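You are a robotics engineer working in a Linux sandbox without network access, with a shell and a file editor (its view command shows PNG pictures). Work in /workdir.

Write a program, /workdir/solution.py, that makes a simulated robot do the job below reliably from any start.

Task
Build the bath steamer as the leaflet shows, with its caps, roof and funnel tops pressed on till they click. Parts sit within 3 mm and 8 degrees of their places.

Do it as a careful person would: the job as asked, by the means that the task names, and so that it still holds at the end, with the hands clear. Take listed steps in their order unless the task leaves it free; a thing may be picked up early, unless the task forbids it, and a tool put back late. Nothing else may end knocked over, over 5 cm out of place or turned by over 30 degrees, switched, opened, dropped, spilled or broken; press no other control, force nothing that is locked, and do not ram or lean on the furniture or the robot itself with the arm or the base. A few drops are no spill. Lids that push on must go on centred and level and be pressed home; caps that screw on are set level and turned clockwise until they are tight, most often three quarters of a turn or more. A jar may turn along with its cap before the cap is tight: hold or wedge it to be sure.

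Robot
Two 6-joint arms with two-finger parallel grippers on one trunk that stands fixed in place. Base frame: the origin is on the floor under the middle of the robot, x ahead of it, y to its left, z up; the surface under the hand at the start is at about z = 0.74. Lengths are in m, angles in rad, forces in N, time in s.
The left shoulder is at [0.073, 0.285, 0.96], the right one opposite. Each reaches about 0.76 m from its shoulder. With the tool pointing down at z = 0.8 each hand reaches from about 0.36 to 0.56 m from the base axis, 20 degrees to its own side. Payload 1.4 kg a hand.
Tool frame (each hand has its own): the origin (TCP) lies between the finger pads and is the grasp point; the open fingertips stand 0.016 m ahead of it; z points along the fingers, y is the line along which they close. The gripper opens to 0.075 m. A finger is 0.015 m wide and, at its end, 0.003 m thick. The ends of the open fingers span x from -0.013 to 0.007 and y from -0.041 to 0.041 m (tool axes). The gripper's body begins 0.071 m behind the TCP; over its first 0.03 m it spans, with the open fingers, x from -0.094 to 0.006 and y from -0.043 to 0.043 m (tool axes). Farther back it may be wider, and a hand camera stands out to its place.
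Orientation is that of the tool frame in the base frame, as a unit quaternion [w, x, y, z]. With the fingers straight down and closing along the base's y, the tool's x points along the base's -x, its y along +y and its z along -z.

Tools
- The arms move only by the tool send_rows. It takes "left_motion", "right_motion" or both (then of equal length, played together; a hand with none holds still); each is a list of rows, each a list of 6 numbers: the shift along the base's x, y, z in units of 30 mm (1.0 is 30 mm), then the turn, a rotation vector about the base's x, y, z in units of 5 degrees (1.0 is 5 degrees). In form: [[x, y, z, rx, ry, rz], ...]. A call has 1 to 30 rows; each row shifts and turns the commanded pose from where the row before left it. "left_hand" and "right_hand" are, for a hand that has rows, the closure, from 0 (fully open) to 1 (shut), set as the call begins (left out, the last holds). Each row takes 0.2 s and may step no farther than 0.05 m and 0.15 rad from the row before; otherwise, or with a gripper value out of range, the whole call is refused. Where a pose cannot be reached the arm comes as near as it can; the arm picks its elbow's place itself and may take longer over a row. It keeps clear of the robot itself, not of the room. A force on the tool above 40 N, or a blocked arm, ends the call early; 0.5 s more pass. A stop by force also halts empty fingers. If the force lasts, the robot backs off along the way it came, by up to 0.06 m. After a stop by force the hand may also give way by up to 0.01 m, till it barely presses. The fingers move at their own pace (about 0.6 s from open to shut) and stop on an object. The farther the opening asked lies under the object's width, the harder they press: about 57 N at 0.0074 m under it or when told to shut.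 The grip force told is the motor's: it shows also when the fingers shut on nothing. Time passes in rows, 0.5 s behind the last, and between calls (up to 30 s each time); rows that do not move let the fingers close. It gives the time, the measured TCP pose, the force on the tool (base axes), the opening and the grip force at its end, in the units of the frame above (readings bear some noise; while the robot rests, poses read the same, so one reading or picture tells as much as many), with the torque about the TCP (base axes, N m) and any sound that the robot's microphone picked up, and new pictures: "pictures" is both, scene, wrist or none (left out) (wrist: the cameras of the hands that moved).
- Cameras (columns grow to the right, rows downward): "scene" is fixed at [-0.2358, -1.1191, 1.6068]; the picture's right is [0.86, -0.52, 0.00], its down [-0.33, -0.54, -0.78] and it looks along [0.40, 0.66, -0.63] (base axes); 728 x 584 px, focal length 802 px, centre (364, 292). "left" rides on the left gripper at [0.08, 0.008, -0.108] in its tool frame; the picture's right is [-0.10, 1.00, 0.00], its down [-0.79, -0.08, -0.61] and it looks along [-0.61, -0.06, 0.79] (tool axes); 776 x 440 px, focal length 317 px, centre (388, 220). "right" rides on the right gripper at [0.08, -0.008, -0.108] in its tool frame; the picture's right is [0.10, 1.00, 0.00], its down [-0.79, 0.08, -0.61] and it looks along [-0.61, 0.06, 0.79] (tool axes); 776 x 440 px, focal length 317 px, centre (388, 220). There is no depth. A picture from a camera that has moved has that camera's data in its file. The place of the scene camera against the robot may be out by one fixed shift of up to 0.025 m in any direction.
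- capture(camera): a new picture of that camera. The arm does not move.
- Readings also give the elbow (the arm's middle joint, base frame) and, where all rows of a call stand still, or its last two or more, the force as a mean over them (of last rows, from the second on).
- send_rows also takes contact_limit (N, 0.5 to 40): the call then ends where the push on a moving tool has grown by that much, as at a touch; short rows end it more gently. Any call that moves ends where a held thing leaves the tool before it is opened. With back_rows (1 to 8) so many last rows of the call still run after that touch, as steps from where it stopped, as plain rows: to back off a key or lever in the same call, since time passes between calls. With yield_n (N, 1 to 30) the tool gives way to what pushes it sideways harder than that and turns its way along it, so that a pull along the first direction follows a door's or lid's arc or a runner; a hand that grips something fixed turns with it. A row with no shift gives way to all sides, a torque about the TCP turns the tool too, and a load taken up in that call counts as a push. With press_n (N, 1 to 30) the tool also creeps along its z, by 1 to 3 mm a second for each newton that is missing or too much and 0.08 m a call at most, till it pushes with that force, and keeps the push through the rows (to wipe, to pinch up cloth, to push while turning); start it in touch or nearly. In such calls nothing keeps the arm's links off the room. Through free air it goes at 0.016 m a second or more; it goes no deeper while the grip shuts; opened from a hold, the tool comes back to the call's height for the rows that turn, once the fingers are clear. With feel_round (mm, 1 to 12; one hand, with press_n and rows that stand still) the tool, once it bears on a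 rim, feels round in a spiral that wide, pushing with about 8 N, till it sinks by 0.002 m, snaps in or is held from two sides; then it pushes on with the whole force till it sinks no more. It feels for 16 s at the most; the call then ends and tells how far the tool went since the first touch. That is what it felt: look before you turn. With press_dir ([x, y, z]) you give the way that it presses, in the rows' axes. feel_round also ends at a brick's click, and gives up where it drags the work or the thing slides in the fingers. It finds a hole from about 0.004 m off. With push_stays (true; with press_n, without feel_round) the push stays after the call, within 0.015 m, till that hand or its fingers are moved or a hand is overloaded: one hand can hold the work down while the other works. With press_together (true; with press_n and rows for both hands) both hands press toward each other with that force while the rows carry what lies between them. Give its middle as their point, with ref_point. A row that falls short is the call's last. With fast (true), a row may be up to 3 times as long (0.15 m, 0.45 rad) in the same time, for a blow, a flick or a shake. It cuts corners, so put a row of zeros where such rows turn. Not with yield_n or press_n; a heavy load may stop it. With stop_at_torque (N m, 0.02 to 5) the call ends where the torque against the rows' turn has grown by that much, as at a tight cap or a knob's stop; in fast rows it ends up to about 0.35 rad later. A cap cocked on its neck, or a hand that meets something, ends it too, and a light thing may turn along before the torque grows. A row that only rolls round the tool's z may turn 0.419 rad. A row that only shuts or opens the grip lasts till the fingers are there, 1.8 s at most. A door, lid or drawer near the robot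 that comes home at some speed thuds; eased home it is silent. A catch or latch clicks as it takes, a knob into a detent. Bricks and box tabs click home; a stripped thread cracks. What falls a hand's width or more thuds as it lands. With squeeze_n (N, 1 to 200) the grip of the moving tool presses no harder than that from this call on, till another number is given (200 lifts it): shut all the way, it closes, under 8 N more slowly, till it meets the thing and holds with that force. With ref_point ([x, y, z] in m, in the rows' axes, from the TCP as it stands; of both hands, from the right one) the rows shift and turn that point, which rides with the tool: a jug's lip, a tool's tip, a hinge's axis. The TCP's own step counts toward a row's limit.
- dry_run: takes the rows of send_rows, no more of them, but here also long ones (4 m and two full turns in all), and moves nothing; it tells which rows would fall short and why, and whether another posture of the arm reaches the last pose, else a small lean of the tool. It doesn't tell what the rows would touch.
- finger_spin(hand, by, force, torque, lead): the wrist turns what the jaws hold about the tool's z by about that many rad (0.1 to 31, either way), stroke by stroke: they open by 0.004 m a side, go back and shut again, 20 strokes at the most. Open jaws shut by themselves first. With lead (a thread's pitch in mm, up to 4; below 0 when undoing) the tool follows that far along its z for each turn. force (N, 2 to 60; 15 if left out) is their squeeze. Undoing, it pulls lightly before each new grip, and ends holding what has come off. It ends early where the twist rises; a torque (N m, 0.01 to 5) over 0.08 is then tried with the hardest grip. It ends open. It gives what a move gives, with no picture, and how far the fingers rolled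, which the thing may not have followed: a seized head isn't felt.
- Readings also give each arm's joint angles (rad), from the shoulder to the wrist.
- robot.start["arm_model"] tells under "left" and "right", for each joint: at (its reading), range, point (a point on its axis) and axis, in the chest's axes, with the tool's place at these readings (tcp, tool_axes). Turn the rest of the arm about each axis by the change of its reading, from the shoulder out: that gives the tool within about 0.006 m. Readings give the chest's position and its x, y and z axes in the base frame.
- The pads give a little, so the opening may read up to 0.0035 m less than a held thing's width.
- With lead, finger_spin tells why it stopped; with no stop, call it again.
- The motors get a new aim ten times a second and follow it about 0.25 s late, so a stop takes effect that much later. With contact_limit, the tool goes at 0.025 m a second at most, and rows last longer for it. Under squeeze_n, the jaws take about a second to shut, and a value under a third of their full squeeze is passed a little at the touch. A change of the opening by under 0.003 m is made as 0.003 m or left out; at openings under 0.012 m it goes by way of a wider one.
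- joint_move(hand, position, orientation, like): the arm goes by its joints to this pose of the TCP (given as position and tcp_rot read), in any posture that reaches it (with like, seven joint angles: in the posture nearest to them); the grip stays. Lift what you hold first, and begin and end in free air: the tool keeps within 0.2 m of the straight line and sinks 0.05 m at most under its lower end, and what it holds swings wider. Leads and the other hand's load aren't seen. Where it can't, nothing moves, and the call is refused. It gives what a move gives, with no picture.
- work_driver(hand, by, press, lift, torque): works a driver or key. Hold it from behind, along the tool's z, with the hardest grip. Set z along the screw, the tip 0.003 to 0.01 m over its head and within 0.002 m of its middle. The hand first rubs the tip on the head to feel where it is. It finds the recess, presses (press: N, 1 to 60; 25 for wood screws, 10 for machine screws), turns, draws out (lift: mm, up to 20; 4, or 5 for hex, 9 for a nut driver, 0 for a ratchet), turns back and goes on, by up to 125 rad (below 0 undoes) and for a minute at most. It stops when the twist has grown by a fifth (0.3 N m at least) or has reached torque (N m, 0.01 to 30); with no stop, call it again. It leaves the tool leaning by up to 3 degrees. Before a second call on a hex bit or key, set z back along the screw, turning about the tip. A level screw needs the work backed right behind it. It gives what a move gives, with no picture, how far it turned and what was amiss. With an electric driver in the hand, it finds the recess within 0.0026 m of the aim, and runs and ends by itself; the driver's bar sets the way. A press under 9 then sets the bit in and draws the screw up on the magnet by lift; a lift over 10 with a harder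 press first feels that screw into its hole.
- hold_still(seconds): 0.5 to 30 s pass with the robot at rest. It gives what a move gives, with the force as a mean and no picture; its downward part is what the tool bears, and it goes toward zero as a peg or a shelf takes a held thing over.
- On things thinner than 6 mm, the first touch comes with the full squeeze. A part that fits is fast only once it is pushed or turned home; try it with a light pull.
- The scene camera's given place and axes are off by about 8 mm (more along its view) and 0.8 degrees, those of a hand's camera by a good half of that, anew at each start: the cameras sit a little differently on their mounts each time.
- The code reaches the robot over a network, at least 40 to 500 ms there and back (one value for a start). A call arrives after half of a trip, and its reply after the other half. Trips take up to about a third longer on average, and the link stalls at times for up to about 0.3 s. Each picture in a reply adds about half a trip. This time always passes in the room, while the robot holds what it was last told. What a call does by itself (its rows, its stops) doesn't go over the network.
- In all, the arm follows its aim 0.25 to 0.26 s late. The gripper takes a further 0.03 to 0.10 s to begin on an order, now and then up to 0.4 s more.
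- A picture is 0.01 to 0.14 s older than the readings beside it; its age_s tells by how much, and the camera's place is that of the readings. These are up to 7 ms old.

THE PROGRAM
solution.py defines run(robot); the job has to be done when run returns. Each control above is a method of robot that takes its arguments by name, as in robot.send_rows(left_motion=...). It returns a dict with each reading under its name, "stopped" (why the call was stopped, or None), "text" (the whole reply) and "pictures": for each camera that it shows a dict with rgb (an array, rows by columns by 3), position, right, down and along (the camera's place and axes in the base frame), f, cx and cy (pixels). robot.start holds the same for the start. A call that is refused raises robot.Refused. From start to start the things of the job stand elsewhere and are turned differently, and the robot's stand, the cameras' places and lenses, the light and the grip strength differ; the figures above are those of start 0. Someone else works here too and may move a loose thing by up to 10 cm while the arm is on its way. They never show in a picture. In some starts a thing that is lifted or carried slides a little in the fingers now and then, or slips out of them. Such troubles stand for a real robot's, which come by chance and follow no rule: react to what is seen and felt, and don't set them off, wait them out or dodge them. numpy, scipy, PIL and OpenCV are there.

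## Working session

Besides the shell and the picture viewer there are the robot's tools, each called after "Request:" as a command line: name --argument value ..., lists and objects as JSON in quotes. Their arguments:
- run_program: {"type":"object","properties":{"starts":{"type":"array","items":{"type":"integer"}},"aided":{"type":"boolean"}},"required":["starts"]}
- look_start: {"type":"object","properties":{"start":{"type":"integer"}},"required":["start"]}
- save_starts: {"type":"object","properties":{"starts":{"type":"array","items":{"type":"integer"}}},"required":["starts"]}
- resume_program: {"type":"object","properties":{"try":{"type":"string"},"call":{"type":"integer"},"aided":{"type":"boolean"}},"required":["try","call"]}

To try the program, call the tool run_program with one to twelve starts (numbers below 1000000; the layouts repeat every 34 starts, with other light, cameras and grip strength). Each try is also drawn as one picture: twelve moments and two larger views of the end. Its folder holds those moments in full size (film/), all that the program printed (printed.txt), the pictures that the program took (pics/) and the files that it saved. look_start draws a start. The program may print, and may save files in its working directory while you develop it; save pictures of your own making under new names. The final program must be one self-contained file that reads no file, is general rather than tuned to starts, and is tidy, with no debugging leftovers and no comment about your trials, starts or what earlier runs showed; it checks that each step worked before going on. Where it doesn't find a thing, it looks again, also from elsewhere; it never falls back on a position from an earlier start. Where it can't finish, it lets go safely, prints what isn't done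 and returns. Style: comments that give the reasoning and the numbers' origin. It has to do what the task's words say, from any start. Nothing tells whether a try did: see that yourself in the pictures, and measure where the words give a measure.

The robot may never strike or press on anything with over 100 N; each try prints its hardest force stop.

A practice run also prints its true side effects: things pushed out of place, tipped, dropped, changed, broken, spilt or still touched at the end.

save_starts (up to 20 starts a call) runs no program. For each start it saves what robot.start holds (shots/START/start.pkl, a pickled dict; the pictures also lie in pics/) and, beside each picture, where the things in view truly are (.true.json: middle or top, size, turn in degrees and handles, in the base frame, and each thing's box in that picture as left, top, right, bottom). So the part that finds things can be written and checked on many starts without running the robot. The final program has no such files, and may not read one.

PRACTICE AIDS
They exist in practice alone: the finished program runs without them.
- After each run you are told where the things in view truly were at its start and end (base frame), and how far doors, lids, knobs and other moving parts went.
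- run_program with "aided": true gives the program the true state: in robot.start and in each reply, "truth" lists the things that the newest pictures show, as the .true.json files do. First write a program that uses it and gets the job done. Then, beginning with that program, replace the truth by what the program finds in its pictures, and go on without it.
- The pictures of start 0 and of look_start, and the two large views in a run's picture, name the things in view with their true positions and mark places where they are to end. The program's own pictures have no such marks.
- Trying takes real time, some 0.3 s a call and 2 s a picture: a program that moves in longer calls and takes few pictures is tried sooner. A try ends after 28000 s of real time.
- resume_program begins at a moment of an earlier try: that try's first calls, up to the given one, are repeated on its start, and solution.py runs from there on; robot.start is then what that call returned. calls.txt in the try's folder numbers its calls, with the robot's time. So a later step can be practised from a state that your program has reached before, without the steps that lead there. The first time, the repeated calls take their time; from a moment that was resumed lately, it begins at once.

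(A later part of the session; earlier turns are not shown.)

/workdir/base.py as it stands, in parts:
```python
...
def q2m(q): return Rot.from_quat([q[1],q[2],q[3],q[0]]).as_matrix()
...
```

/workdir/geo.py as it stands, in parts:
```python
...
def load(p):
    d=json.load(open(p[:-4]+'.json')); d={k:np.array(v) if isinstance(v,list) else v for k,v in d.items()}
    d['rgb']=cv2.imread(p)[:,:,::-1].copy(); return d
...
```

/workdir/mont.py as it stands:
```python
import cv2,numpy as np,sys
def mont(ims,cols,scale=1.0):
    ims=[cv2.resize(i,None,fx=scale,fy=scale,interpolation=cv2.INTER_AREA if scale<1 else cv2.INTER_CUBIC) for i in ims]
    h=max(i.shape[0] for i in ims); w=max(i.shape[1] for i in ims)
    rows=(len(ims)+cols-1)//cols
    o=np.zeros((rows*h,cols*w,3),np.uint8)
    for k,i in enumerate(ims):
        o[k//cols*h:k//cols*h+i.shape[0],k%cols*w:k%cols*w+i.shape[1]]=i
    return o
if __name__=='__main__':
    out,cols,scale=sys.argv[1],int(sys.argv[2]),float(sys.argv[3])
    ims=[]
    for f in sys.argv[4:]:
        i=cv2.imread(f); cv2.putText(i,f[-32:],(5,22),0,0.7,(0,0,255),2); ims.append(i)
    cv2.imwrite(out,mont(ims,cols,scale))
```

View /workdir/v/a.png

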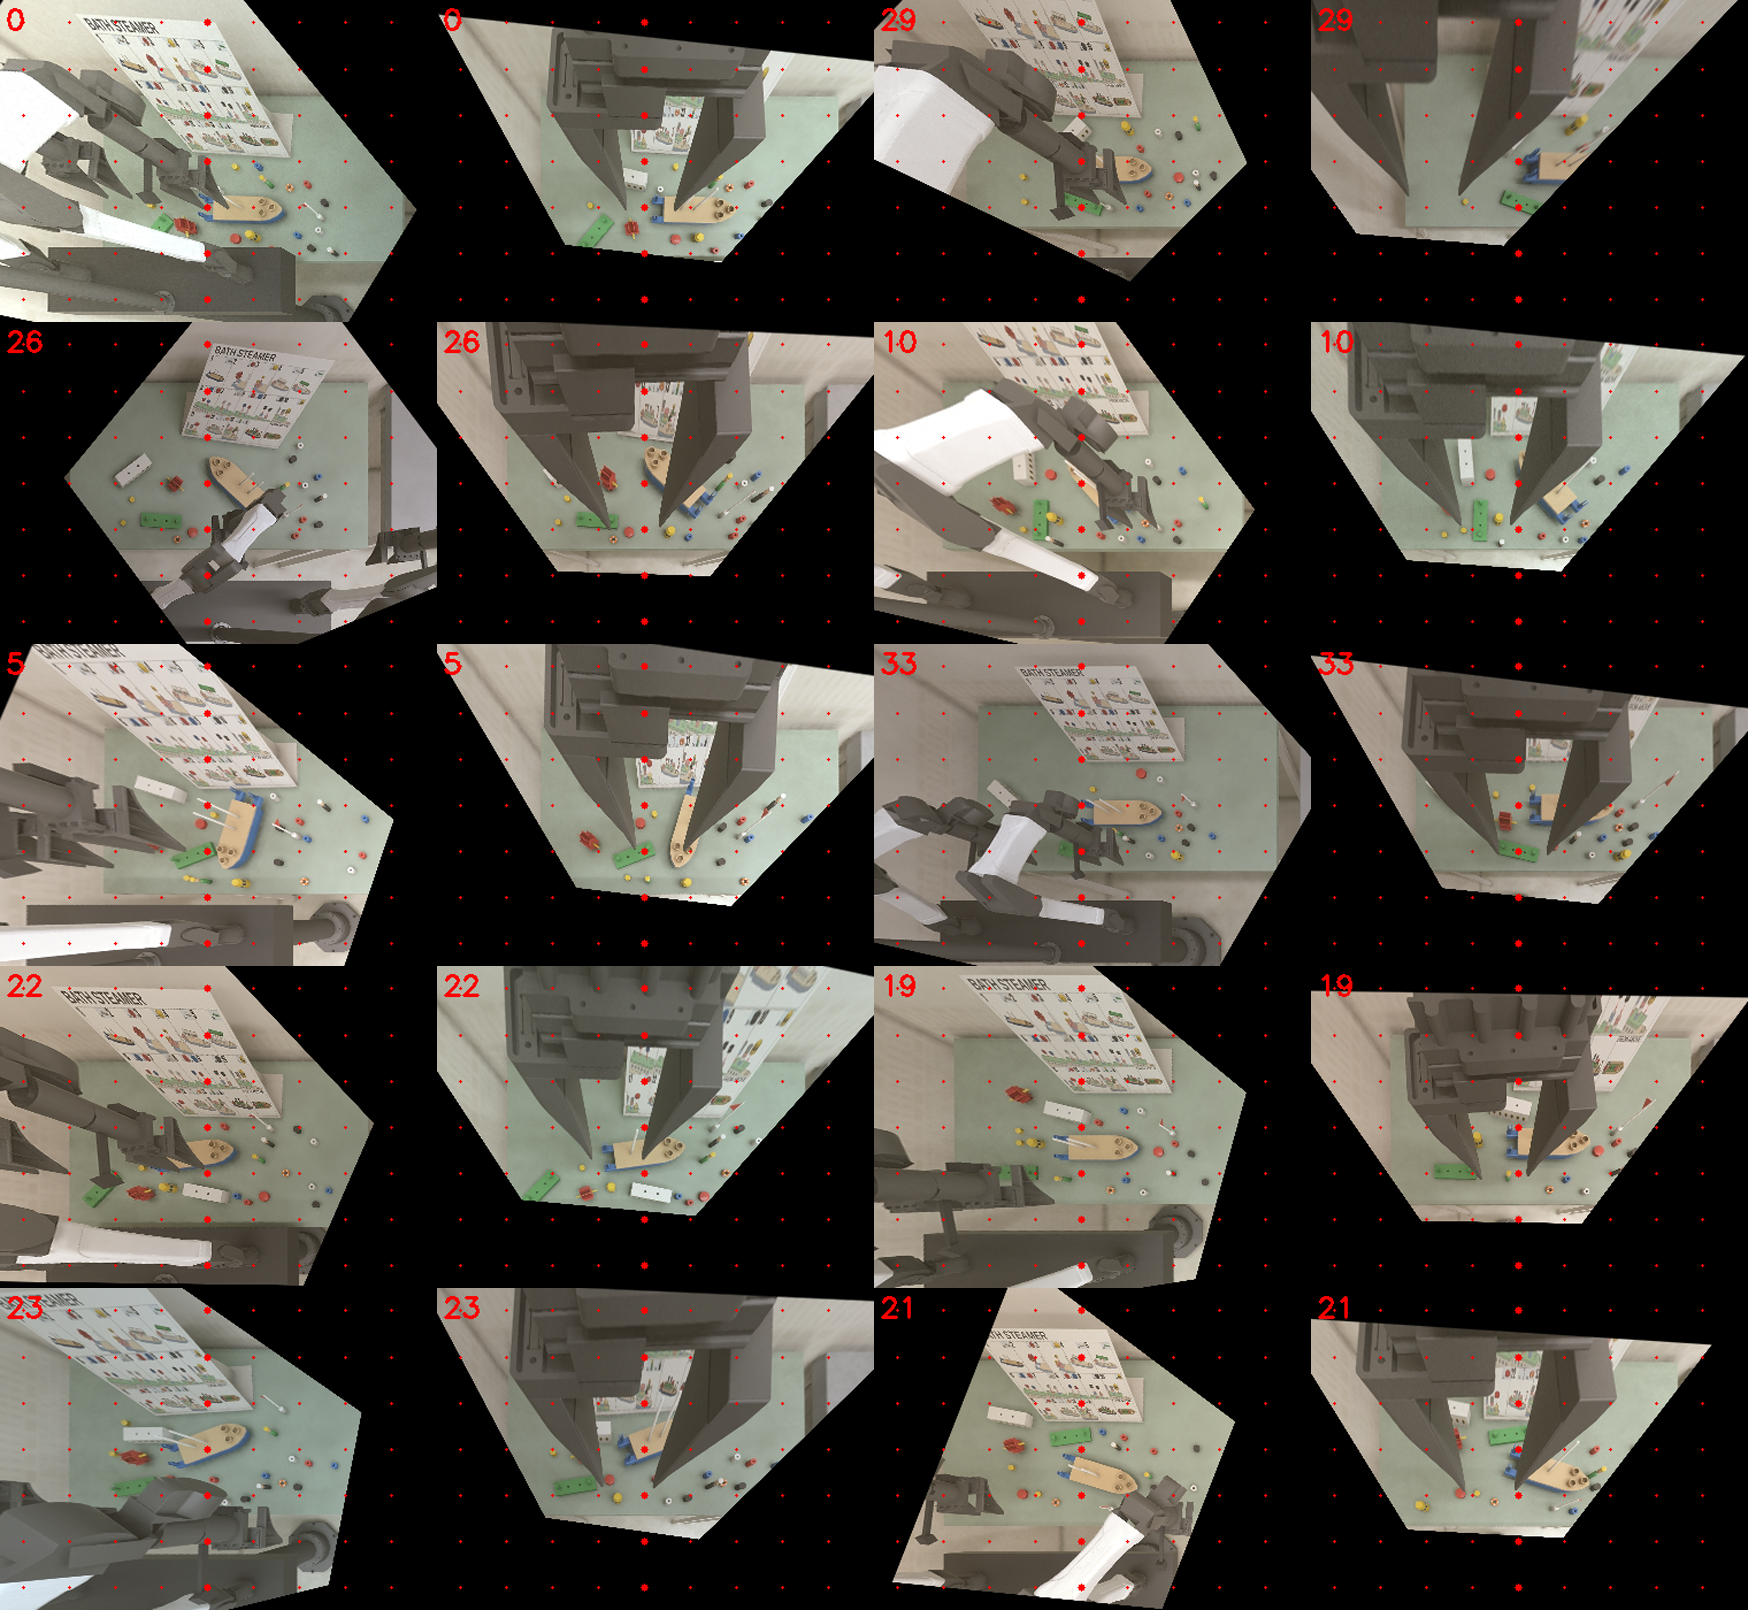

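```bash
cd /workdir; mkdir -p src; cat > src/a_geom.py <<'E'
import itertools

import cv2
import numpy as np
from scipy.spatial import ConvexHull
from scipy.spatial.transform import Rotation

MM = 1e-3
DEG = np.pi / 180
TABLE_Z = 0.74
UP = np.array([0.0, 0.0, 1.0])
inv = np.linalg.inv
norm = np.linalg.norm


# ---------------------------------------------------------------- poses (4 x 4)

def pose(position=(0, 0, 0), rotation=None):
    out = np.eye(4)
    out[:3, 3] = position
    if rotation is not None:
        out[:3, :3] = rotation
    return out


def rot(vector):
    return cv2.Rodrigues(np.array(vector, float))[0]


def rotvec(rotation):
    return Rotation.from_matrix(rotation[:3, :3]).as_rotvec()


def upright(x, y, yaw=0.0, z=TABLE_Z):
    return pose((x, y, z), rot(UP * yaw))


def yaw_of(frame):
    return np.arctan2(frame[1, 0], frame[0, 0])


def apply(frame, points):
    return np.asarray(points) @ frame[:3, :3].T + frame[:3, 3]


def nudged(frame, step):
    """The frame shifted by step[:3] and turned about its own origin by step[3:]."""
    return pose(frame[:3, 3] + step[:3], rot(step[3:]) @ frame[:3, :3])


def gap(frame, origin):
    """The step that nudges origin onto frame."""
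    return np.r_[frame[:3, 3] - origin[:3, 3], rotvec(frame[:3, :3] @ origin[:3, :3].T)]


def shifted(frame, vector):
    return pose(frame[:3, 3] + vector, frame[:3, :3])


def wrap(angle, period=2 * np.pi):
    return (angle + period / 2) % period - period / 2


# ---------------------------------------------------------------- shapes

TABLE, RED, BLUE, YELLOW, GREEN, WHITE, BLACK, ORANGE, TAN, GREY = range(10)


class Solid:
    """A convex piece of one colour, from its corners in mm. A thin 'hollow'
    solid stands for the dark mouth of a hole; a 'vague' one hides what lies
    behind it but is too rough a likeness to measure by."""

    def __init__(self, corners, colour, hollow=False, vague=False):
        self.corners = np.asarray(corners, float) * MM
        self.colour, self.hollow, self.vague = colour, hollow, vague
        hull = ConvexHull(self.corners)
        faces = hull.equations
        self.planes = faces[np.unique(faces.round(4), axis=0, return_index=True)[1]]
        edges = [(*np.delete(hull.simplices[i], k), i, j)
                 for i, near in enumerate(hull.neighbors) for k, j in enumerate(near)
                 if j > i and faces[i, :3] @ faces[j, :3] < 0.99999]
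        edges = np.array(edges)
        self.edges, self.sides = edges[:, :2], faces[edges[:, 2:]]
        self.sharp = (self.sides[:, 0, :3] * self.sides[:, 1, :3]).sum(1) < np.cos(60 * DEG)
        self.centre = (self.corners.min(0) + self.corners.max(0)) / 2
        self.radius = norm(self.corners - self.centre, axis=1).max()


def lathe(profile, x=0.0, y=0.0, sides=28):
    """Corners of an upright round body from its (radius, height) profile."""
    turn = np.arange(sides) * 2 * np.pi / sides
    grow = 1 + (np.pi / sides) ** 2 / 3      # gives the polygon the circle's mean radius
    return np.array([(x + grow * r * np.cos(a), y + grow * r * np.sin(a), z)
                     for r, z in profile for a in turn])


def box(xs, ys, zs):
    return np.array(list(itertools.product(xs, ys, zs)), float)


def rounded(corners, radius):
    """Corners of a body grown by a radius, which rounds its edges."""
    ball = box(*[(-1, 0, 1)] * 3)
    ball = ball[ball.any(1)]
    ball *= 1.03 * radius / norm(ball, axis=1)[:, None]
    return (np.asarray(corners, float)[:, None] + ball).reshape(-1, 3)


def cast(bodies, eye, rays):
    """First hit of each ray on (solids, pose) bodies: depth in ray lengths,
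    running number of the solid (-1 for none), its colour and its normal."""
    depth = np.full(len(rays), np.inf)
    which = np.full(len(rays), -1)
    colour = np.full(len(rays), TABLE)
    normal = np.tile(UP, (len(rays), 1))
    lengths = (rays ** 2).sum(1)
    number = itertools.count()
    for solids, frame in bodies:
        start, ways = apply(inv(frame), eye), rays @ frame[:3, :3]
        for solid, index in zip(solids, number):
            to_centre = solid.centre - start
            near = np.flatnonzero(to_centre @ to_centre - (ways @ to_centre) ** 2 / lengths
                                  < solid.radius ** 2)
            if not len(near):
                continue
            slope = ways[near] @ solid.planes[:, :3].T + 1e-12
            reach = -(solid.planes[:, :3] @ start + solid.planes[:, 3]) / slope
            entry = np.where(slope < 0, reach, -np.inf)
            first = entry.max(1)
            hit = (first < np.where(slope > 0, reach, np.inf).min(1)) & (0 < first) & (first < depth[near])
            near = near[hit]
            depth[near], which[near], colour[near] = first[hit], index, solid.colour
            normal[near] = 0 if solid.hollow else solid.planes[entry[hit].argmax(1), :3] @ frame[:3, :3].T
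    return depth, which, colour, normal
E
cat > pmodels.py <<'E'
# parametric models for offline dimension fitting
exec(open('src/a_geom.py').read())
P0=dict(dz=32,dt=3.5,xs=-121,hw=50,x1=79,x2=113,y2=43,x3=141,y3=27,x4=164,y4=6,
 ox=-164,oy0=25,oy1=49,oz0=15,oz1=27,px=-150,py=37,pr=8.5,pz=48,ps=3.6,pb=32,
 pin0=-56,pin1=-6,pinr=4,pinz=132,sx=89,sy=24,mx=131,sr=14,si=11,sz=42,
 rr=12.5,rh=16,ri=5,cr=11.5,ch=12,cc=2,tr=12.5,tR=14.5,th=18,tt=3,fr=20,fh=10,fH=14,
 wr=18,wh=26,wb=14,wH=34,sl=80,sw=26,sh=30,shx=25,shx2=-25,shr=5,dl0=-86.5,dl1=86.5,dw=29,dh=10,dhx=25,dhx2=-25,dhr=5,da=-66,dar=5,daz=27,df=66,dfr=7,dfz=27,
 br=10,bh=22,bn=6,bH=30,hr=8,hz=36,kr=10,kr0=8,kz=41,kH=47,mr=10,mh=20,mc=24,mp=3.5,mH=97,fz0=78,fz1=94,fx=-30,lr=11,lt=5,
 wR=26,wy=19,wt=1,wd=21,wdy=21,hub=4.5,huby=26,axr=3,axy=45,slot=0)
def models(P,only=None):
    globals().update(P); M={}
    def disc(r,z,c,x=0,y=0): return Solid(lathe([(r,z-.3),(r,z+.05)],x,y),c,hollow=True)
    def want(n): return only is None or n in only
    if want('hull'):
        o=np.array([(xs+1.2,hw-1.2),(x1,hw-1.2),(x2,y2-1.2),(x3,y3-1.4),(x4-1.2,y4-1)]); o=np.r_[o,o*[1,-1]]
        H=[Solid(rounded([(x,y,z) for x,y in o for z in(dz-dt+1.2,dz-1.2)],1.2),TAN),
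           Solid([(x,y,dz-dt) for x,y in o]+[(x*.93-4,y*.85,0) for x,y in o],BLUE,vague=True)]
        for s in(-1,1):
            H.append(Solid(rounded(box((ox+2,xs+3),(s*(oy0+2),s*(oy1-2)),(oz0+2,oz1-2)),2),BLUE))
            H.append(Solid(lathe([(pr,oz1),(pr,pb)],px,s*py),BLUE))
            for k in(-1,1):
                H.append(Solid([(px+k*r*np.cos(a),s*py+r*np.sin(a),z) for r,z in((pr,pb),(pr,pz-1),(pr-1,pz)) for a in np.linspace(-1,1,11)*np.arccos(ps/r)],BLUE))
        for x in(pin0,pin1): H.append(Solid(lathe([(pinr,dz),(pinr,pinz-2),(pinr-1.5,pinz)],x),WHITE))
        for x,y in((sx,sy),(sx,-sy),(mx,0)): H+=[Solid(lathe([(sr,dz),(sr,sz)],x,y),TAN),disc(si,sz,TAN,x,y)]
        M['hull']=H
    for n,c in(('red',RED),('blue',BLUE),('white',WHITE)):
        if want(n): M[n]=[Solid(lathe([(rr,0),(rr,rh-.5),(rr-.5,rh)]),c),disc(ri,rh,c)]
    if want('cap'): M['cap']=[Solid(lathe([(cr,0),(cr,ch-cc),(cr-cc,ch)]),YELLOW)]
    if want('top'): M['top']=[Solid(lathe([(tr,0),(tr,th-tt)]),BLACK),Solid(lathe([(tR,th-tt),(tR,th)]),BLACK)]
    if want('roof'): M['roof']=[Solid(lathe([(fr,0),(fr,fh),(fr*.6,fh+(fH-fh)*.7),(fr*.15,fH)]),RED)]
    if want('house'): M['house']=[Solid(lathe([(wr,0),(wr,wh)]),YELLOW),Solid(lathe([(wb,wh),(wb,wH-1.5),(wb-1.5,wH)]),YELLOW)]
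    if want('saloon'): M['saloon']=[Solid(box((-sl,sl),(-sw,sw),(0,sh)),WHITE),disc(shr,sh,WHITE,shx),disc(shr,sh,WHITE,shx2)]
    if want('deck'): M['deck']=[Solid(box((dl0,dl1),(-dw,dw),(0,dh)),GREEN),disc(dhr,dh,GREEN,dhx),disc(dhr,dh,GREEN,dhx2)]+[Solid(lathe([(r,dh),(r,z-1.5),(r-1.5,z)],x),GREEN) for x,r,z in((da,dar,daz),(df,dfr,dfz))]
    for n,c,k in(('sailor',GREEN,YELLOW),('captain',BLACK,WHITE)):
        if want(n): M[n]=[Solid(lathe([(br-1,0),(br,1),(br,bh),(bn,bH)]),c),Solid(lathe([(hr*np.cos(a),hz+hr*np.sin(a)) for a in np.linspace(-1,.7,6)]),TAN),Solid(lathe([(kr0,kz),(kr,kH-2),(kr,kH-1),(kr*.6,kH)]),k)]
    if want('mast'): M['mast']=[Solid(lathe([(mr-1,0),(mr,1),(mr,mh),(mp,mc)]),WHITE),Solid(lathe([(mp,mc),(mp,mH-1.5),(mp-1.5,mH)]),WHITE),Solid([(x,y,z) for x,z in((-mp,fz0),(-mp,fz1),(fx,(fz0+fz1)/2)) for y in(-.5,.5)],RED)]
    if want('buoy'): M['buoy']=[Solid(lathe([(lr+lt*np.cos(a),lt+lt*np.sin(a)) for a in np.linspace(-1.57,1.57,7)]),ORANGE)]
    if want('wheel'):
        ax=lambda pr:lathe(pr)[:,[0,2,1]]
        M['wheel']=[Solid(box((3,wR),(-wy,wy),(-wt,wt))@rot([0,k*np.pi/4,0]),RED) for k in range(8)]
        for s in(-1,1): M['wheel']+=[Solid(ax([(wd,s*wy),(wd,s*wdy)]),RED),Solid(ax([(hub,s*wdy),(hub,s*huby)]),YELLOW),Solid(ax([(axr,s*huby),(axr,s*axy)]),YELLOW)]
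    return M
NAMES={'steamer hull':'hull','paddle wheel':'wheel','saloon':'saloon','upper deck':'deck','wheelhouse':'house','lifebuoy':'buoy','red funnel ring':'red','blue funnel ring':'blue','white funnel ring':'white','toy captain':'captain','toy sailor':'sailor','mast':'mast','bearing cap':'cap','wheelhouse roof':'roof','funnel top':'top'}
def truepose(t):
    n=NAMES[t['name']]; T=upright(*t['centre'][:2],t['yaw']*DEG)
    if n=='wheel': T[2,3]+=.026
    if n=='mast': T=T@pose((.010,0,0))
    return n,T
def fingers(w,side):
    o=[]
    for s in(-1,1):
        o.append(([Solid([(x,s*y,z) for x,y,z in[(3,0,15),(-6,0,16),(3,2,15),(-6,2,16),(13,0,-68),(12,22,-68),(-62,0,-68),(-62,22,-68)]],GREY)],pose((0,s*w/2,0))))
    o.append(([Solid(box((-94,8),(-45,45),(-110,-70)),GREY,vague=True)],pose()))
    return o
E
cat > colstat.py <<'E'
from pmodels import *
import pickle,json
from base import q2m
np.set_printoptions(precision=2,suppress=True,linewidth=200)
M=models(P0);E=pickle.load(open('camerr.pkl','rb'))
D=[];tabs=[]
for s in range(34):
    d=pickle.load(open(f'shots/{s}/start.pkl','rb'))
    B=[(M[n],T) for n,T in map(truepose,json.load(open(f'shots/{s}/pics/000_scene.true.json'))['things'])]
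    for c in('left','right'):
        p=d['pictures'][c];x=E[s,c];R0=np.c_[p['right'],p['down'],p['along']]
        C=nudged(pose(p['position'],R0),x); tool=C@inv(pose(p['position'],R0))@pose(d[c+'_position'],q2m(d[c+'_tcp_rot']))
        v,u=np.mgrid[0:440:2,0:776:2]; rays=np.stack([(u-387.5)/316.8,(v-219.5)/316.8,u*0+1],-1).reshape(-1,3)@C[:3,:3].T
        de,wh,col,nr=cast(B,C[:3,3],rays); fm=cast([(a,tool@b) for a,b in fingers(.075,c)],C[:3,3],rays)[1]>=0
        fm=cv2.dilate(fm.reshape(u.shape).astype('u1'),np.ones((25,25)))>0
        g=C[:3,3]+rays*((.74-C[2,3])/rays[:,2])[:,None]; on=((g[:,0]>.33)&(g[:,0]<.56)&(abs(g[:,1]+.15)<.5)).reshape(u.shape)
        col=col.reshape(u.shape); hol=(abs(nr).sum(1)==0).reshape(u.shape); L=np.log(cv2.GaussianBlur(p['rgb'].astype('f4'),(0,0),.7)[::2,::2]+10)
        tm=(col==0)&on&~fm
        if tm.sum()<200: continue
        t=np.median(L[tm],0); tabs.append(t); L=L-t
        F=np.stack([L[...,0]-L[...,1],L[...,2]-L[...,1],L.mean(2)],-1)
        for k in range(10):
            m=cv2.erode(((col==k)&~fm&~hol&(on|(k>0))).astype('u1'),np.ones((3,3)))>0
            if k==9: m=cv2.erode(fm.astype('u1'),np.ones((41,41)))>0
            f=F[m]; f=f[np.random.permutation(len(f))[:300]]
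            D.append(np.c_[f,np.full(len(f),k)])
D=np.concatenate(D);tabs=np.array(tabs);pickle.dump(D,open('col.pkl','wb'))
print('table',np.percentile(np.c_[tabs[:,0]-tabs[:,1],tabs[:,2]-tabs[:,1],2*tabs[:,1]-tabs[:,0]-tabs[:,2],np.exp(tabs[:,1])],[0,5,50,95,100],axis=0))
cols=[(120,160,120),(0,0,255),(255,80,0),(0,220,220),(0,200,0),(255,255,255),(200,0,200),(0,128,255),(120,170,210),(110,110,110)]
im=np.zeros((800,1600,3),'u1')
for a,b,l,k in D[np.random.permutation(len(D))]:
    cv2.circle(im,(int(300+a*350),int(300-b*350)),0,cols[int(k)]); cv2.circle(im,(int(1100+(a+b)*350),int(250-l*350)),0,cols[int(k)])
cv2.imwrite('v/a.png',im)
for k,n in enumerate('TABLE RED BLUE YELLOW GREEN WHITE BLACK ORANGE TAN GREY'.split()):
    f=D[D[:,3]==k,:3]; print(n,len(f),*np.percentile(f,[3,50,97],axis=0).T)
E
time python3 colstat.py
```

```text
table [[ -0.09  -0.18   0.08 130.65]
 [ -0.06  -0.16   0.1  139.44]
 [ -0.03  -0.12   0.14 163.99]
 [  0.02  -0.08   0.18 187.13]
 [  0.04  -0.05   0.19 204.15]]
TABLE 20400 [-0.02 -0.    0.02] [-0.04  0.    0.03] [-0.27  0.    0.17]
RED 12542 [0.47 0.68 0.81] [-0.18 -0.08 -0.  ] [-0.87 -0.58 -0.14]
BLUE 15944 [-0.25 -0.18 -0.06] [0.18 0.35 0.41] [-0.7  -0.38 -0.06]
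YELLOW 13633 [0.08 0.16 0.21] [-0.78 -0.65 -0.16] [-0.66 -0.12  0.12]
GREEN 18011 [-0.34 -0.3  -0.23] [-0.36 -0.32 -0.26] [-0.6  -0.28 -0.15]
WHITE 16688 [0.03 0.06 0.12] [-0.11  0.04  0.09] [-0.42  0.17  0.38]
BLACK 1782 [0.02 0.07 0.12] [-0.1  -0.05  0.03] [-0.96 -0.78 -0.4 ]
ORANGE 4486 [0.03 0.33 0.48] [-0.48 -0.19  0.05] [-0.66 -0.19  0.29]
TAN 19001 [0.14 0.16 0.2 ] [-0.17 -0.13 -0.09] [-0.18  0.07  0.18]
GREY 20400 [0.06 0.09 0.12] [-0.08 -0.01  0.05] [-0.9  -0.56  0.15]
real	0m7.419s
user	0m13.177s
sys	0m0.783s
```

View /workdir/v/a.png

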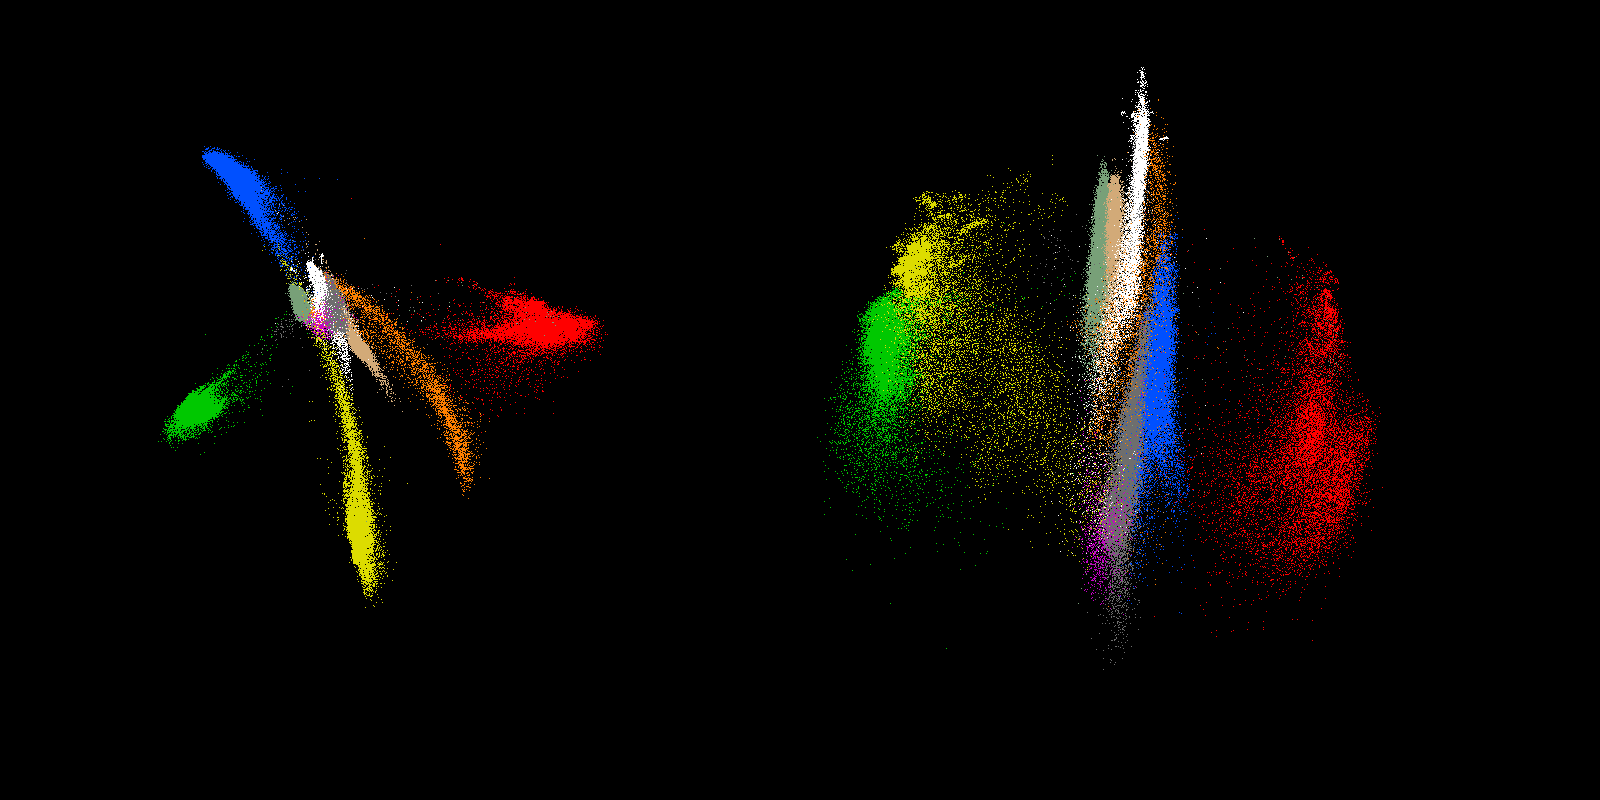

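```bash
cd /workdir; cat > src/c_view.py <<'E'


# ---------------------------------------------------------------- pictures

# Colours as log(R/G), log(B/G) and log brightness, each less the table's, which
# takes out exposure and cast. Per colour, measured on the parts: the mean, the
# direction (degrees) in which light and shade spread its tint, and the spread
# along that direction, across it and in brightness.
PAINTS = np.array([
    (0.00, 0.00, -0.05, -70, 0.035, 0.014, 0.25),      # TABLE
    (0.64, -0.08, -0.52, -5, 0.130, 0.060, 0.30),      # RED
    (-0.17, 0.33, -0.40, -52, 0.090, 0.035, 0.28),     # BLUE
    (0.16, -0.60, -0.15, -83, 0.130, 0.035, 0.25),     # YELLOW
    (-0.29, -0.31, -0.32, 42, 0.080, 0.040, 0.25),     # GREEN
    (0.07, 0.02, 0.12, -70, 0.045, 0.018, 0.20),       # WHITE
    (0.08, -0.03, -0.85, -70, 0.045, 0.025, 0.17),     # BLACK
    (0.42, -0.36, -0.22, -62, 0.100, 0.035, 0.25),     # ORANGE
    (0.17, -0.14, 0.03, -55, 0.040, 0.018, 0.20),      # TAN
    (0.09, -0.02, -0.60, -70, 0.045, 0.020, 0.20)])    # GREY


def tints(rgb):
    red, green, blue = np.moveaxis(np.log(rgb + 10), -1, 0)
    return np.stack([red - green, blue - green, (red + green + blue) / 3], -1)


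class View:
    """One picture with the pose of its camera (x right, y down, z along)."""

    def __init__(self, picture, frame):
        self.frame, self.f = frame, picture["f"]
        self.centre = np.array([picture["cx"], picture["cy"]]) - 0.5
        self.rgb = cv2.GaussianBlur(picture["rgb"].astype(np.float32), (0, 0), 0.8)
        self.size = np.array(self.rgb.shape[1::-1])
        self.table = self.table_tint()
        self.painted = None

    def rays(self, pixels):
        flat = (np.reshape(pixels, (-1, 2)) - self.centre) / self.f
        return np.c_[flat, np.ones(len(flat))] @ self.frame[:3, :3].T

    def local(self, points):
        return (points - self.frame[:3, 3]) @ self.frame[:3, :3]

    def project(self, points):
        local = self.local(points)
        return local[..., :2] / np.maximum(local[..., 2:], 5 * MM) * self.f + self.centre

    def ground(self, pixels, z=TABLE_Z):
        rays, eye = self.rays(pixels), self.frame[:3, 3]
        return eye + rays * ((z - eye[2]) / np.minimum(rays[:, 2], -1e-3))[:, None]

    def shows(self, pixels, margin=0):
        return ((pixels >= margin) & (pixels <= self.size - 1 - margin)).all(-1)

    def table_tint(self):
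        """The commonest tint on the table's plane, greener ones counting for more."""
        pixels = box(range(0, self.size[0], 4), range(0, self.size[1], 4), [0])[:, :2].astype(int)
        spots = self.ground(pixels)
        tint = tints(self.rgb[pixels[:, 1], pixels[:, 0]])
        pink = tint[:, 0] + 0.35 * tint[:, 1]
        weight = np.exp(-pink / 0.035) * (pink > -0.17) * np.exp(2 * tint[:, 2])
        weight *= 0.01 + ((abs(spots[:, 0] - 0.5) < 0.3) & (abs(spots[:, 1] + 0.15) < 0.6))
        counts, reds, blues = np.histogram2d(*tint[:, :2].T, 80, [(-0.4, 0.4), (-0.5, 0.3)], weights=weight)
        i, j = np.unravel_index(cv2.GaussianBlur(counts, (0, 0), 1.5).argmax(), counts.shape)
        return np.median(tint[np.hypot(tint[:, 0] - reds[i] - 0.005, tint[:, 1] - blues[j] - 0.005) < 0.04], 0)

    def odds(self, rgb):
        """For each RGB value the probability of each colour."""
        tint = (tints(rgb) - self.table)[..., None, :] - PAINTS[:, :3].astype(np.float32)
        cos, sin = np.cos(PAINTS[:, 3] * DEG), np.sin(PAINTS[:, 3] * DEG)
        far = (((tint[..., 0] * cos + tint[..., 1] * sin) / PAINTS[:, 4]) ** 2
               + ((tint[..., 1] * cos - tint[..., 0] * sin) / PAINTS[:, 5]) ** 2
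               + (tint[..., 2] / PAINTS[:, 6]) ** 2)
        like = (1 + far / 6) ** -4 / PAINTS[:, 4:].prod(1) ** 0.5
        like /= like.sum(-1, keepdims=True)
        like[..., BLACK] = like[..., GREY] = like[..., BLACK] + like[..., GREY]    # too alike to tell
        return like.astype(np.float32)

    @property
    def colours(self):
        if self.painted is None:
            self.painted = self.odds(self.rgb)
        return self.painted

    def outline(self, bodies, others, spacing=3.0):
        """Points on the edges of the bodies that this camera should see."""
        eye = self.frame[:3, 3]
        found, number = [], itertools.count()
        for solids, frame in bodies:
            start = apply(inv(frame), eye)
            for solid, index in zip(solids, number):
                facing = solid.sides[..., :3] @ start + solid.sides[..., 3] > 0
                edges = solid.edges[(facing[:, 0] != facing[:, 1]) | (facing.all(1) & solid.sharp)]
                ends = apply(frame, solid.corners)[edges]
                if solid.vague or not len(edges) or self.local(ends)[..., 2].min() < 0.01:
                    continue
                seen = self.project(ends)
                way = seen[:, 1] - seen[:, 0]
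                length = norm(way, axis=1) + 1e-9
                run = np.cumsum(length)
                marks = np.arange(spacing / 2, run[-1], max(spacing, run[-1] / 400))
                on = np.searchsorted(run, marks)
                share = ((run[on] - marks) / length[on])[:, None]
                across = way[on, ::-1] * (1, -1) / length[on, None]
                inside = self.project(apply(frame, solid.corners.mean(0)))
                across *= np.sign(((seen[on, 0] - inside) * across).sum(1) + 1e-9)[:, None]
                found.append(np.c_[ends[on, 0] * share + ends[on, 1] * (1 - share), across,
                                   np.full(len(on), index),
                                   edges[on], share,  #DEV
                                   ])
        found = np.concatenate(found) if found else np.zeros((0, 9))
        found = found[self.shows(self.project(found[:, :3]), 4)]
        points, across, index = found[:, :3], found[:, 3:5], found[:, 5]
        probes = self.project(points) + across * np.array([-2.0, -0.7, 0.7, 2.5])[:, None, None]
        depth, which, colour, normal = (a.reshape(4, len(points), *a.shape[1:]) for a in
                                        cast(list(bodies) + list(others), eye, self.rays(probes)))
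        bare = (which[1] == index) & ((depth[2] > self.local(points)[:, 2] - 2 * MM) | (which[2] == index))
        # Where one colour meets itself, only shading shows the edge: tops are
        # brighter than walls, and walls brighter than holes.
        light = normal[..., 2] + normal.any(-1)
        same = colour[1] == colour[2]
        dark = np.isin(colour[1:3], (BLACK, GREY)).all(0)
        keep = (bare & ~dark & (colour[0] == colour[1]) & (colour[2] == colour[3])
                & (~same | (abs(light[1] - light[2]) > 0.6)))
        self.found = found[keep]  #DEV
        return points[keep], across[keep], colour[1, keep], colour[2, keep], np.sign(light[2] - light[1])[keep]

    def trace(self, outline, reach):
        """Where the picture shows each outline point's edge, and how surely (0 to 1)."""
        points, across, inner, outer, brighter = outline
        steps = np.arange(-reach - 3, reach + 3.1, 0.5)
        start = self.project(points)
        line = (start[:, None] + steps[:, None] * across[:, None]).astype(np.float32)
        aside = (across[:, None, ::-1] * (1, -1)).astype(np.float32)
        rgb = sum(cv2.remap(self.rgb, line + k * aside, None, cv2.INTER_CUBIC,
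                            borderMode=cv2.BORDER_REPLICATE) for k in (-1, 0, 1)).clip(0) / 3
        rows = np.arange(len(points))
        odds = self.odds(rgb)
        own, other = odds[rows, :, inner], odds[rows, :, outer]
        same = (inner == outer)[:, None]
        change = (rgb[:, 2:] - rgb[:, :-2])[:, 4:-4]
        grey = change.mean(2)
        # Brightness counts little beside tint, as shadows change it too.
        contrast = np.where(same, (0.5 * grey * brighter[:, None]).clip(0),
                            np.hypot(norm(change - grey[..., None], axis=2), 0.5 * grey))
        before, peak, after = contrast[:, :-2], contrast[:, 1:-1], contrast[:, 2:]
        within = (own[:, :-12] + own[:, 2:-10]) / 2
        beyond = (other[:, 12:] + other[:, 10:-2]) / 2
        fits = within * np.where(same, 0.6 * beyond, 0.75 * beyond + 0.25 * (1 - own[:, 12:]))
        sure = np.sqrt(fits.clip(0)) * peak ** 2 / (peak ** 2 + 4) * ((peak >= before) & (peak > after))
        best = (sure * peak ** 0.25 * np.exp(-0.5 * (steps[6:-6] / reach) ** 2)).argmax(1)
        before, peak, after = before[rows, best], peak[rows, best], after[rows, best]
        offset = steps[6 + best] + 0.25 * ((after - before) / (2 * peak - before - after + 1e-6)).clip(-1, 1)
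        return start + across * offset[:, None], sure[rows, best] * (sure[rows, best] > 0.15)

    def slide(self, outline, span):
        """The shift in pixels that best lays an outline on the picture's colours."""
        points, across, inner, outer, _ = (a[outline[2] != outline[3]][::1 + len(a) // 300] for a in outline)
        steps = np.arange(-span, span + 1, 2)
        shifts = box(steps, steps, [0])[:, :2]
        score = -0.05 * (norm(shifts, axis=1) / span) ** 2
        odds = []
        for side, colour in ((-2.5, inner), (3, outer), (3, inner)):
            at = (self.project(points) + side * across + shifts[:, None]).round().astype(int).clip(0, self.size - 1)
            odds.append(self.colours[at[..., 1], at[..., 0], colour])
        score += (odds[0] * (odds[1] + 0.5 * (1 - odds[2]))).sum(1) / max(len(points), 1)
        return shifts[score.argmax()]

    def fit(self, bodies, frame, others, prior, span=0, reaches=(6, 3, 2), first=None):
        """Move the bodies, given in a frame, until their edges lie on the picture's.

        prior is the information matrix of that frame as given; span is how many
        pixels off it may be. Gives the new frame, the share of the outline that
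        was found, and the information that the picture itself holds.
        """
        now = frame if first is None else first
        for reach in ([None] if span else []) + list(reaches):
            outline = self.outline([(solids, now @ place) for solids, place in bodies], others)
            points, across = outline[:2]
            if len(points) < 8:
                return Fit(frame, 0.0, np.zeros((6, 6)), 0)
            if reach is None:
                seen, sure = self.project(points) + self.slide(outline, span), np.full(len(points), 2 / len(points))
            else:
                seen, sure = self.trace(outline, reach)
            own = apply(inv(now), points)
            for slack in (np.inf,) * 3 if reach is None else np.geomspace(reach, max(0.5, reach / 6), 5):
                points = apply(now, own)
                miss = ((seen - self.project(points)) * across).sum(1)
                local = self.local(points)
                pull = np.c_[across, -(across * local[:, :2]).sum(1) / local[:, 2]] * self.f / local[:, 2:]
                pull = pull @ self.frame[:3, :3].T
                slopes = np.c_[pull, np.cross(points - now[:3, 3], pull)]
                # Each point counts as good to 1 px only, since neighbours err alike.
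                weight = sure / (1 + (miss / slack) ** 2)
                info = slopes.T * weight @ slopes
                now = nudged(now, np.linalg.solve(info + prior, slopes.T * weight @ miss - prior @ gap(now, frame)))
        plain = outline[2] != outline[3]
        hits = ((sure > 0.2) & (abs(miss) < 1.3))[plain]
        self.last = (self.project(points), seen, sure, miss, across, outline)  #DEV
        return Fit(now, hits.sum() / max(len(hits), 1), info, hits.sum())


Fit = collections.namedtuple("Fit", "frame share info count")


def belief(shift, turn, axes=np.eye(3)):
    """Information matrix from spreads in mm and degrees along the given axes."""
    spread = np.r_[np.ones(3) * shift * MM, np.ones(3) * turn * DEG]
    axes = np.kron(np.eye(2), axes)
    return axes / spread ** 2 @ axes.T
E
sed -i 's/^import itertools/import collections\nimport itertools/' src/a_geom.py
cat > ba.py <<'E'
from pmodels import *
exec(open('src/c_view.py').read())
import pickle,json,time
from base import q2m
from mont import mont
np.set_printoptions(precision=1,suppress=True,linewidth=200)
def draw(v,pic,s=2):
    im=cv2.resize(pic['rgb'][:,:,::-1],None,fx=s,fy=s,interpolation=cv2.INTER_CUBIC)
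    for a,b,su,m in zip(*v.last[:4]):
        cv2.circle(im,tuple(((a+.5)*s).astype(int).tolist()),1,(0,255,0) if su>.2 and abs(m)<1 else (0,0,255) if su>.2 else (255,0,255),-1)
    return im
camof=lambda p:pose(p['position'],Rotation.from_matrix(np.c_[p['right'],p['down'],p['along']]).as_matrix())
if __name__=='__main__':
    M=models(P0);E=pickle.load(open('camerr.pkl','rb'))
    L=pickle.load(open('runs/006_start0/log.pkl','rb'))
    th={(t['name'],tuple(t['centre'])):t for r in L for t in r['truth']}
    print([(t['name'],t['size']) for t in th.values()][16:])
    W=[truepose(t) for t in th.values() if t['name'] in NAMES]
    V=[];ims=[]
    for r in L:
        for c,p in r['pictures'].items():
            if c=='scene': continue
            C0=camof(L[0]['pictures'][c]); C=camof(p)@inv(C0)@nudged(C0,E[0,c])
            tool=C@inv(camof(p))@pose(r[c+'_position'],q2m(r[c+'_tcp_rot']))
            t=time.time(); v=View(p,C)
            f=v.fit([(M[n],inv(C)@T) for n,T in W],C,[(a,tool@b) for a,b in fingers(.075,c)],belief(6,2),30,(8,4,3))
            Ct=C@inv(f.frame)@C
            print(len(V),c,'%.2f %d %.1fs'%(f.share,f.count,time.time()-t),gap(inv(camof(p))@Ct,pose())*np.r_[[1e3]*3,[57.3]*3])
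            V.append(dict(p=p,C=Ct,c=c,r={k:x for k,x in r.items() if k!='pictures'},ct=inv(C)@tool,share=f.share,count=f.count)); ims.append(draw(v,p)[:660])
    pickle.dump((V,W),open('ba0.pkl','wb'))
    cv2.imwrite('v/a.png',mont([ims[i] for i in(2,20,24)],1))
E
python3 ba.py
```

```text
[]
0 right 0.77 615 0.5s [ 0.1  5.7 -2.7  2.5  0.8 -0.5]
1 left 0.74 661 0.4s [10.3  3.1  2.1  2.5 -0.3  0.7]
2 left 0.64 581 0.4s [11.1  3.5  2.1  2.5 -0.5  0.6]
3 left 0.44 278 0.3s [ 9.6 -8.  -0.5  2.2 -1.6 -0. ]
4 left 0.43 381 0.4s [13.3 -4.2  0.1  3.  -1.5  0.7]
5 left 0.62 480 0.3s [6.7 0.2 5.5 1.3 0.8 1.9]
6 left 0.60 560 0.5s [8.6 1.6 3.1 2.1 0.1 0.8]
7 left 0.63 493 0.5s [ 9.4 -4.5  0.4  2.  -1.6 -0.6]
8 left 0.73 493 0.4s [ 4.4  5.8 -0.9  2.4 -0.7  0.1]
9 left 0.93 254 0.2s [ 7.   2.7  0.4  2.6 -0.4  1.6]
10 left 0.82 482 0.3s [10.5 -1.9 -1.6  1.1 -2.2 -1.1]
11 left 0.94 194 0.2s [ 8.7  0.6 -1.2  2.2 -1.8 -0. ]
12 left 0.25 105 0.3s [10.1  0.7  0.6  3.4 -1.4  0.1]
13 left 0.83 401 0.3s [ 8.7 -0.   0.4  0.3 -2.5 -1.2]
14 right 0.87 595 0.3s [ 6.   6.  -1.2  2.   2.   0.7]
15 right 0.63 242 0.3s [17.7  5.  -1.2  2.2  1.2  1.1]
16 right 0.52 103 0.2s [ 10.   -0.7 -15.7   3.7   1.1  -1.7]
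17 right 0.75 441 0.3s [ 6.   7.1 -1.   2.2  2.1  0.7]
18 right 0.54 242 0.3s [ 5.1  8.4 -0.8  3.1  2.   0.8]
19 right 0.61 503 0.4s [ 7.5  7.4 -2.9  2.8  1.2  0.2]
20 right 0.47 168 0.3s [14.4 -1.6 -5.6  2.   0.1 -0.6]
21 right 0.70 604 0.4s [ 6.5  8.  -5.2  2.6  0.1 -0.8]
22 right 0.64 412 0.4s [ 2.3  3.3 -2.9  2.   1.6  1.7]
23 right 0.64 279 0.3s [ 5.6  1.7 -5.6  1.5 -0.6 -2.1]
24 right 0.75 214 0.3s [ 4.9  7.4 -2.5  3.6  1.1  0.2]
25 right 0.77 213 0.3s [ 3.   6.4 -3.9  3.5  0.6 -0.2]
26 right 0.76 684 0.4s [ 3.5  5.9 -4.9  2.3 -0.7 -1.4]
27 right 0.87 484 0.4s [ 1.1  0.6 -6.3  2.5  1.6  1.1]
28 right 0.62 509 0.5s [-1.7  4.1 -4.4  3.  -0.1 -1.6]
29 right 0.56 396 0.5s [ 0.5  6.1 -4.5  2.6 -0.1 -0.8]
30 right 0.90 132 0.2s [ 4.2  8.2 -2.8  3.2  0.3 -1. ]
31 right 0.95 249 0.2s [-1.7  4.  -4.7  3.6  0.8  0.4]
```

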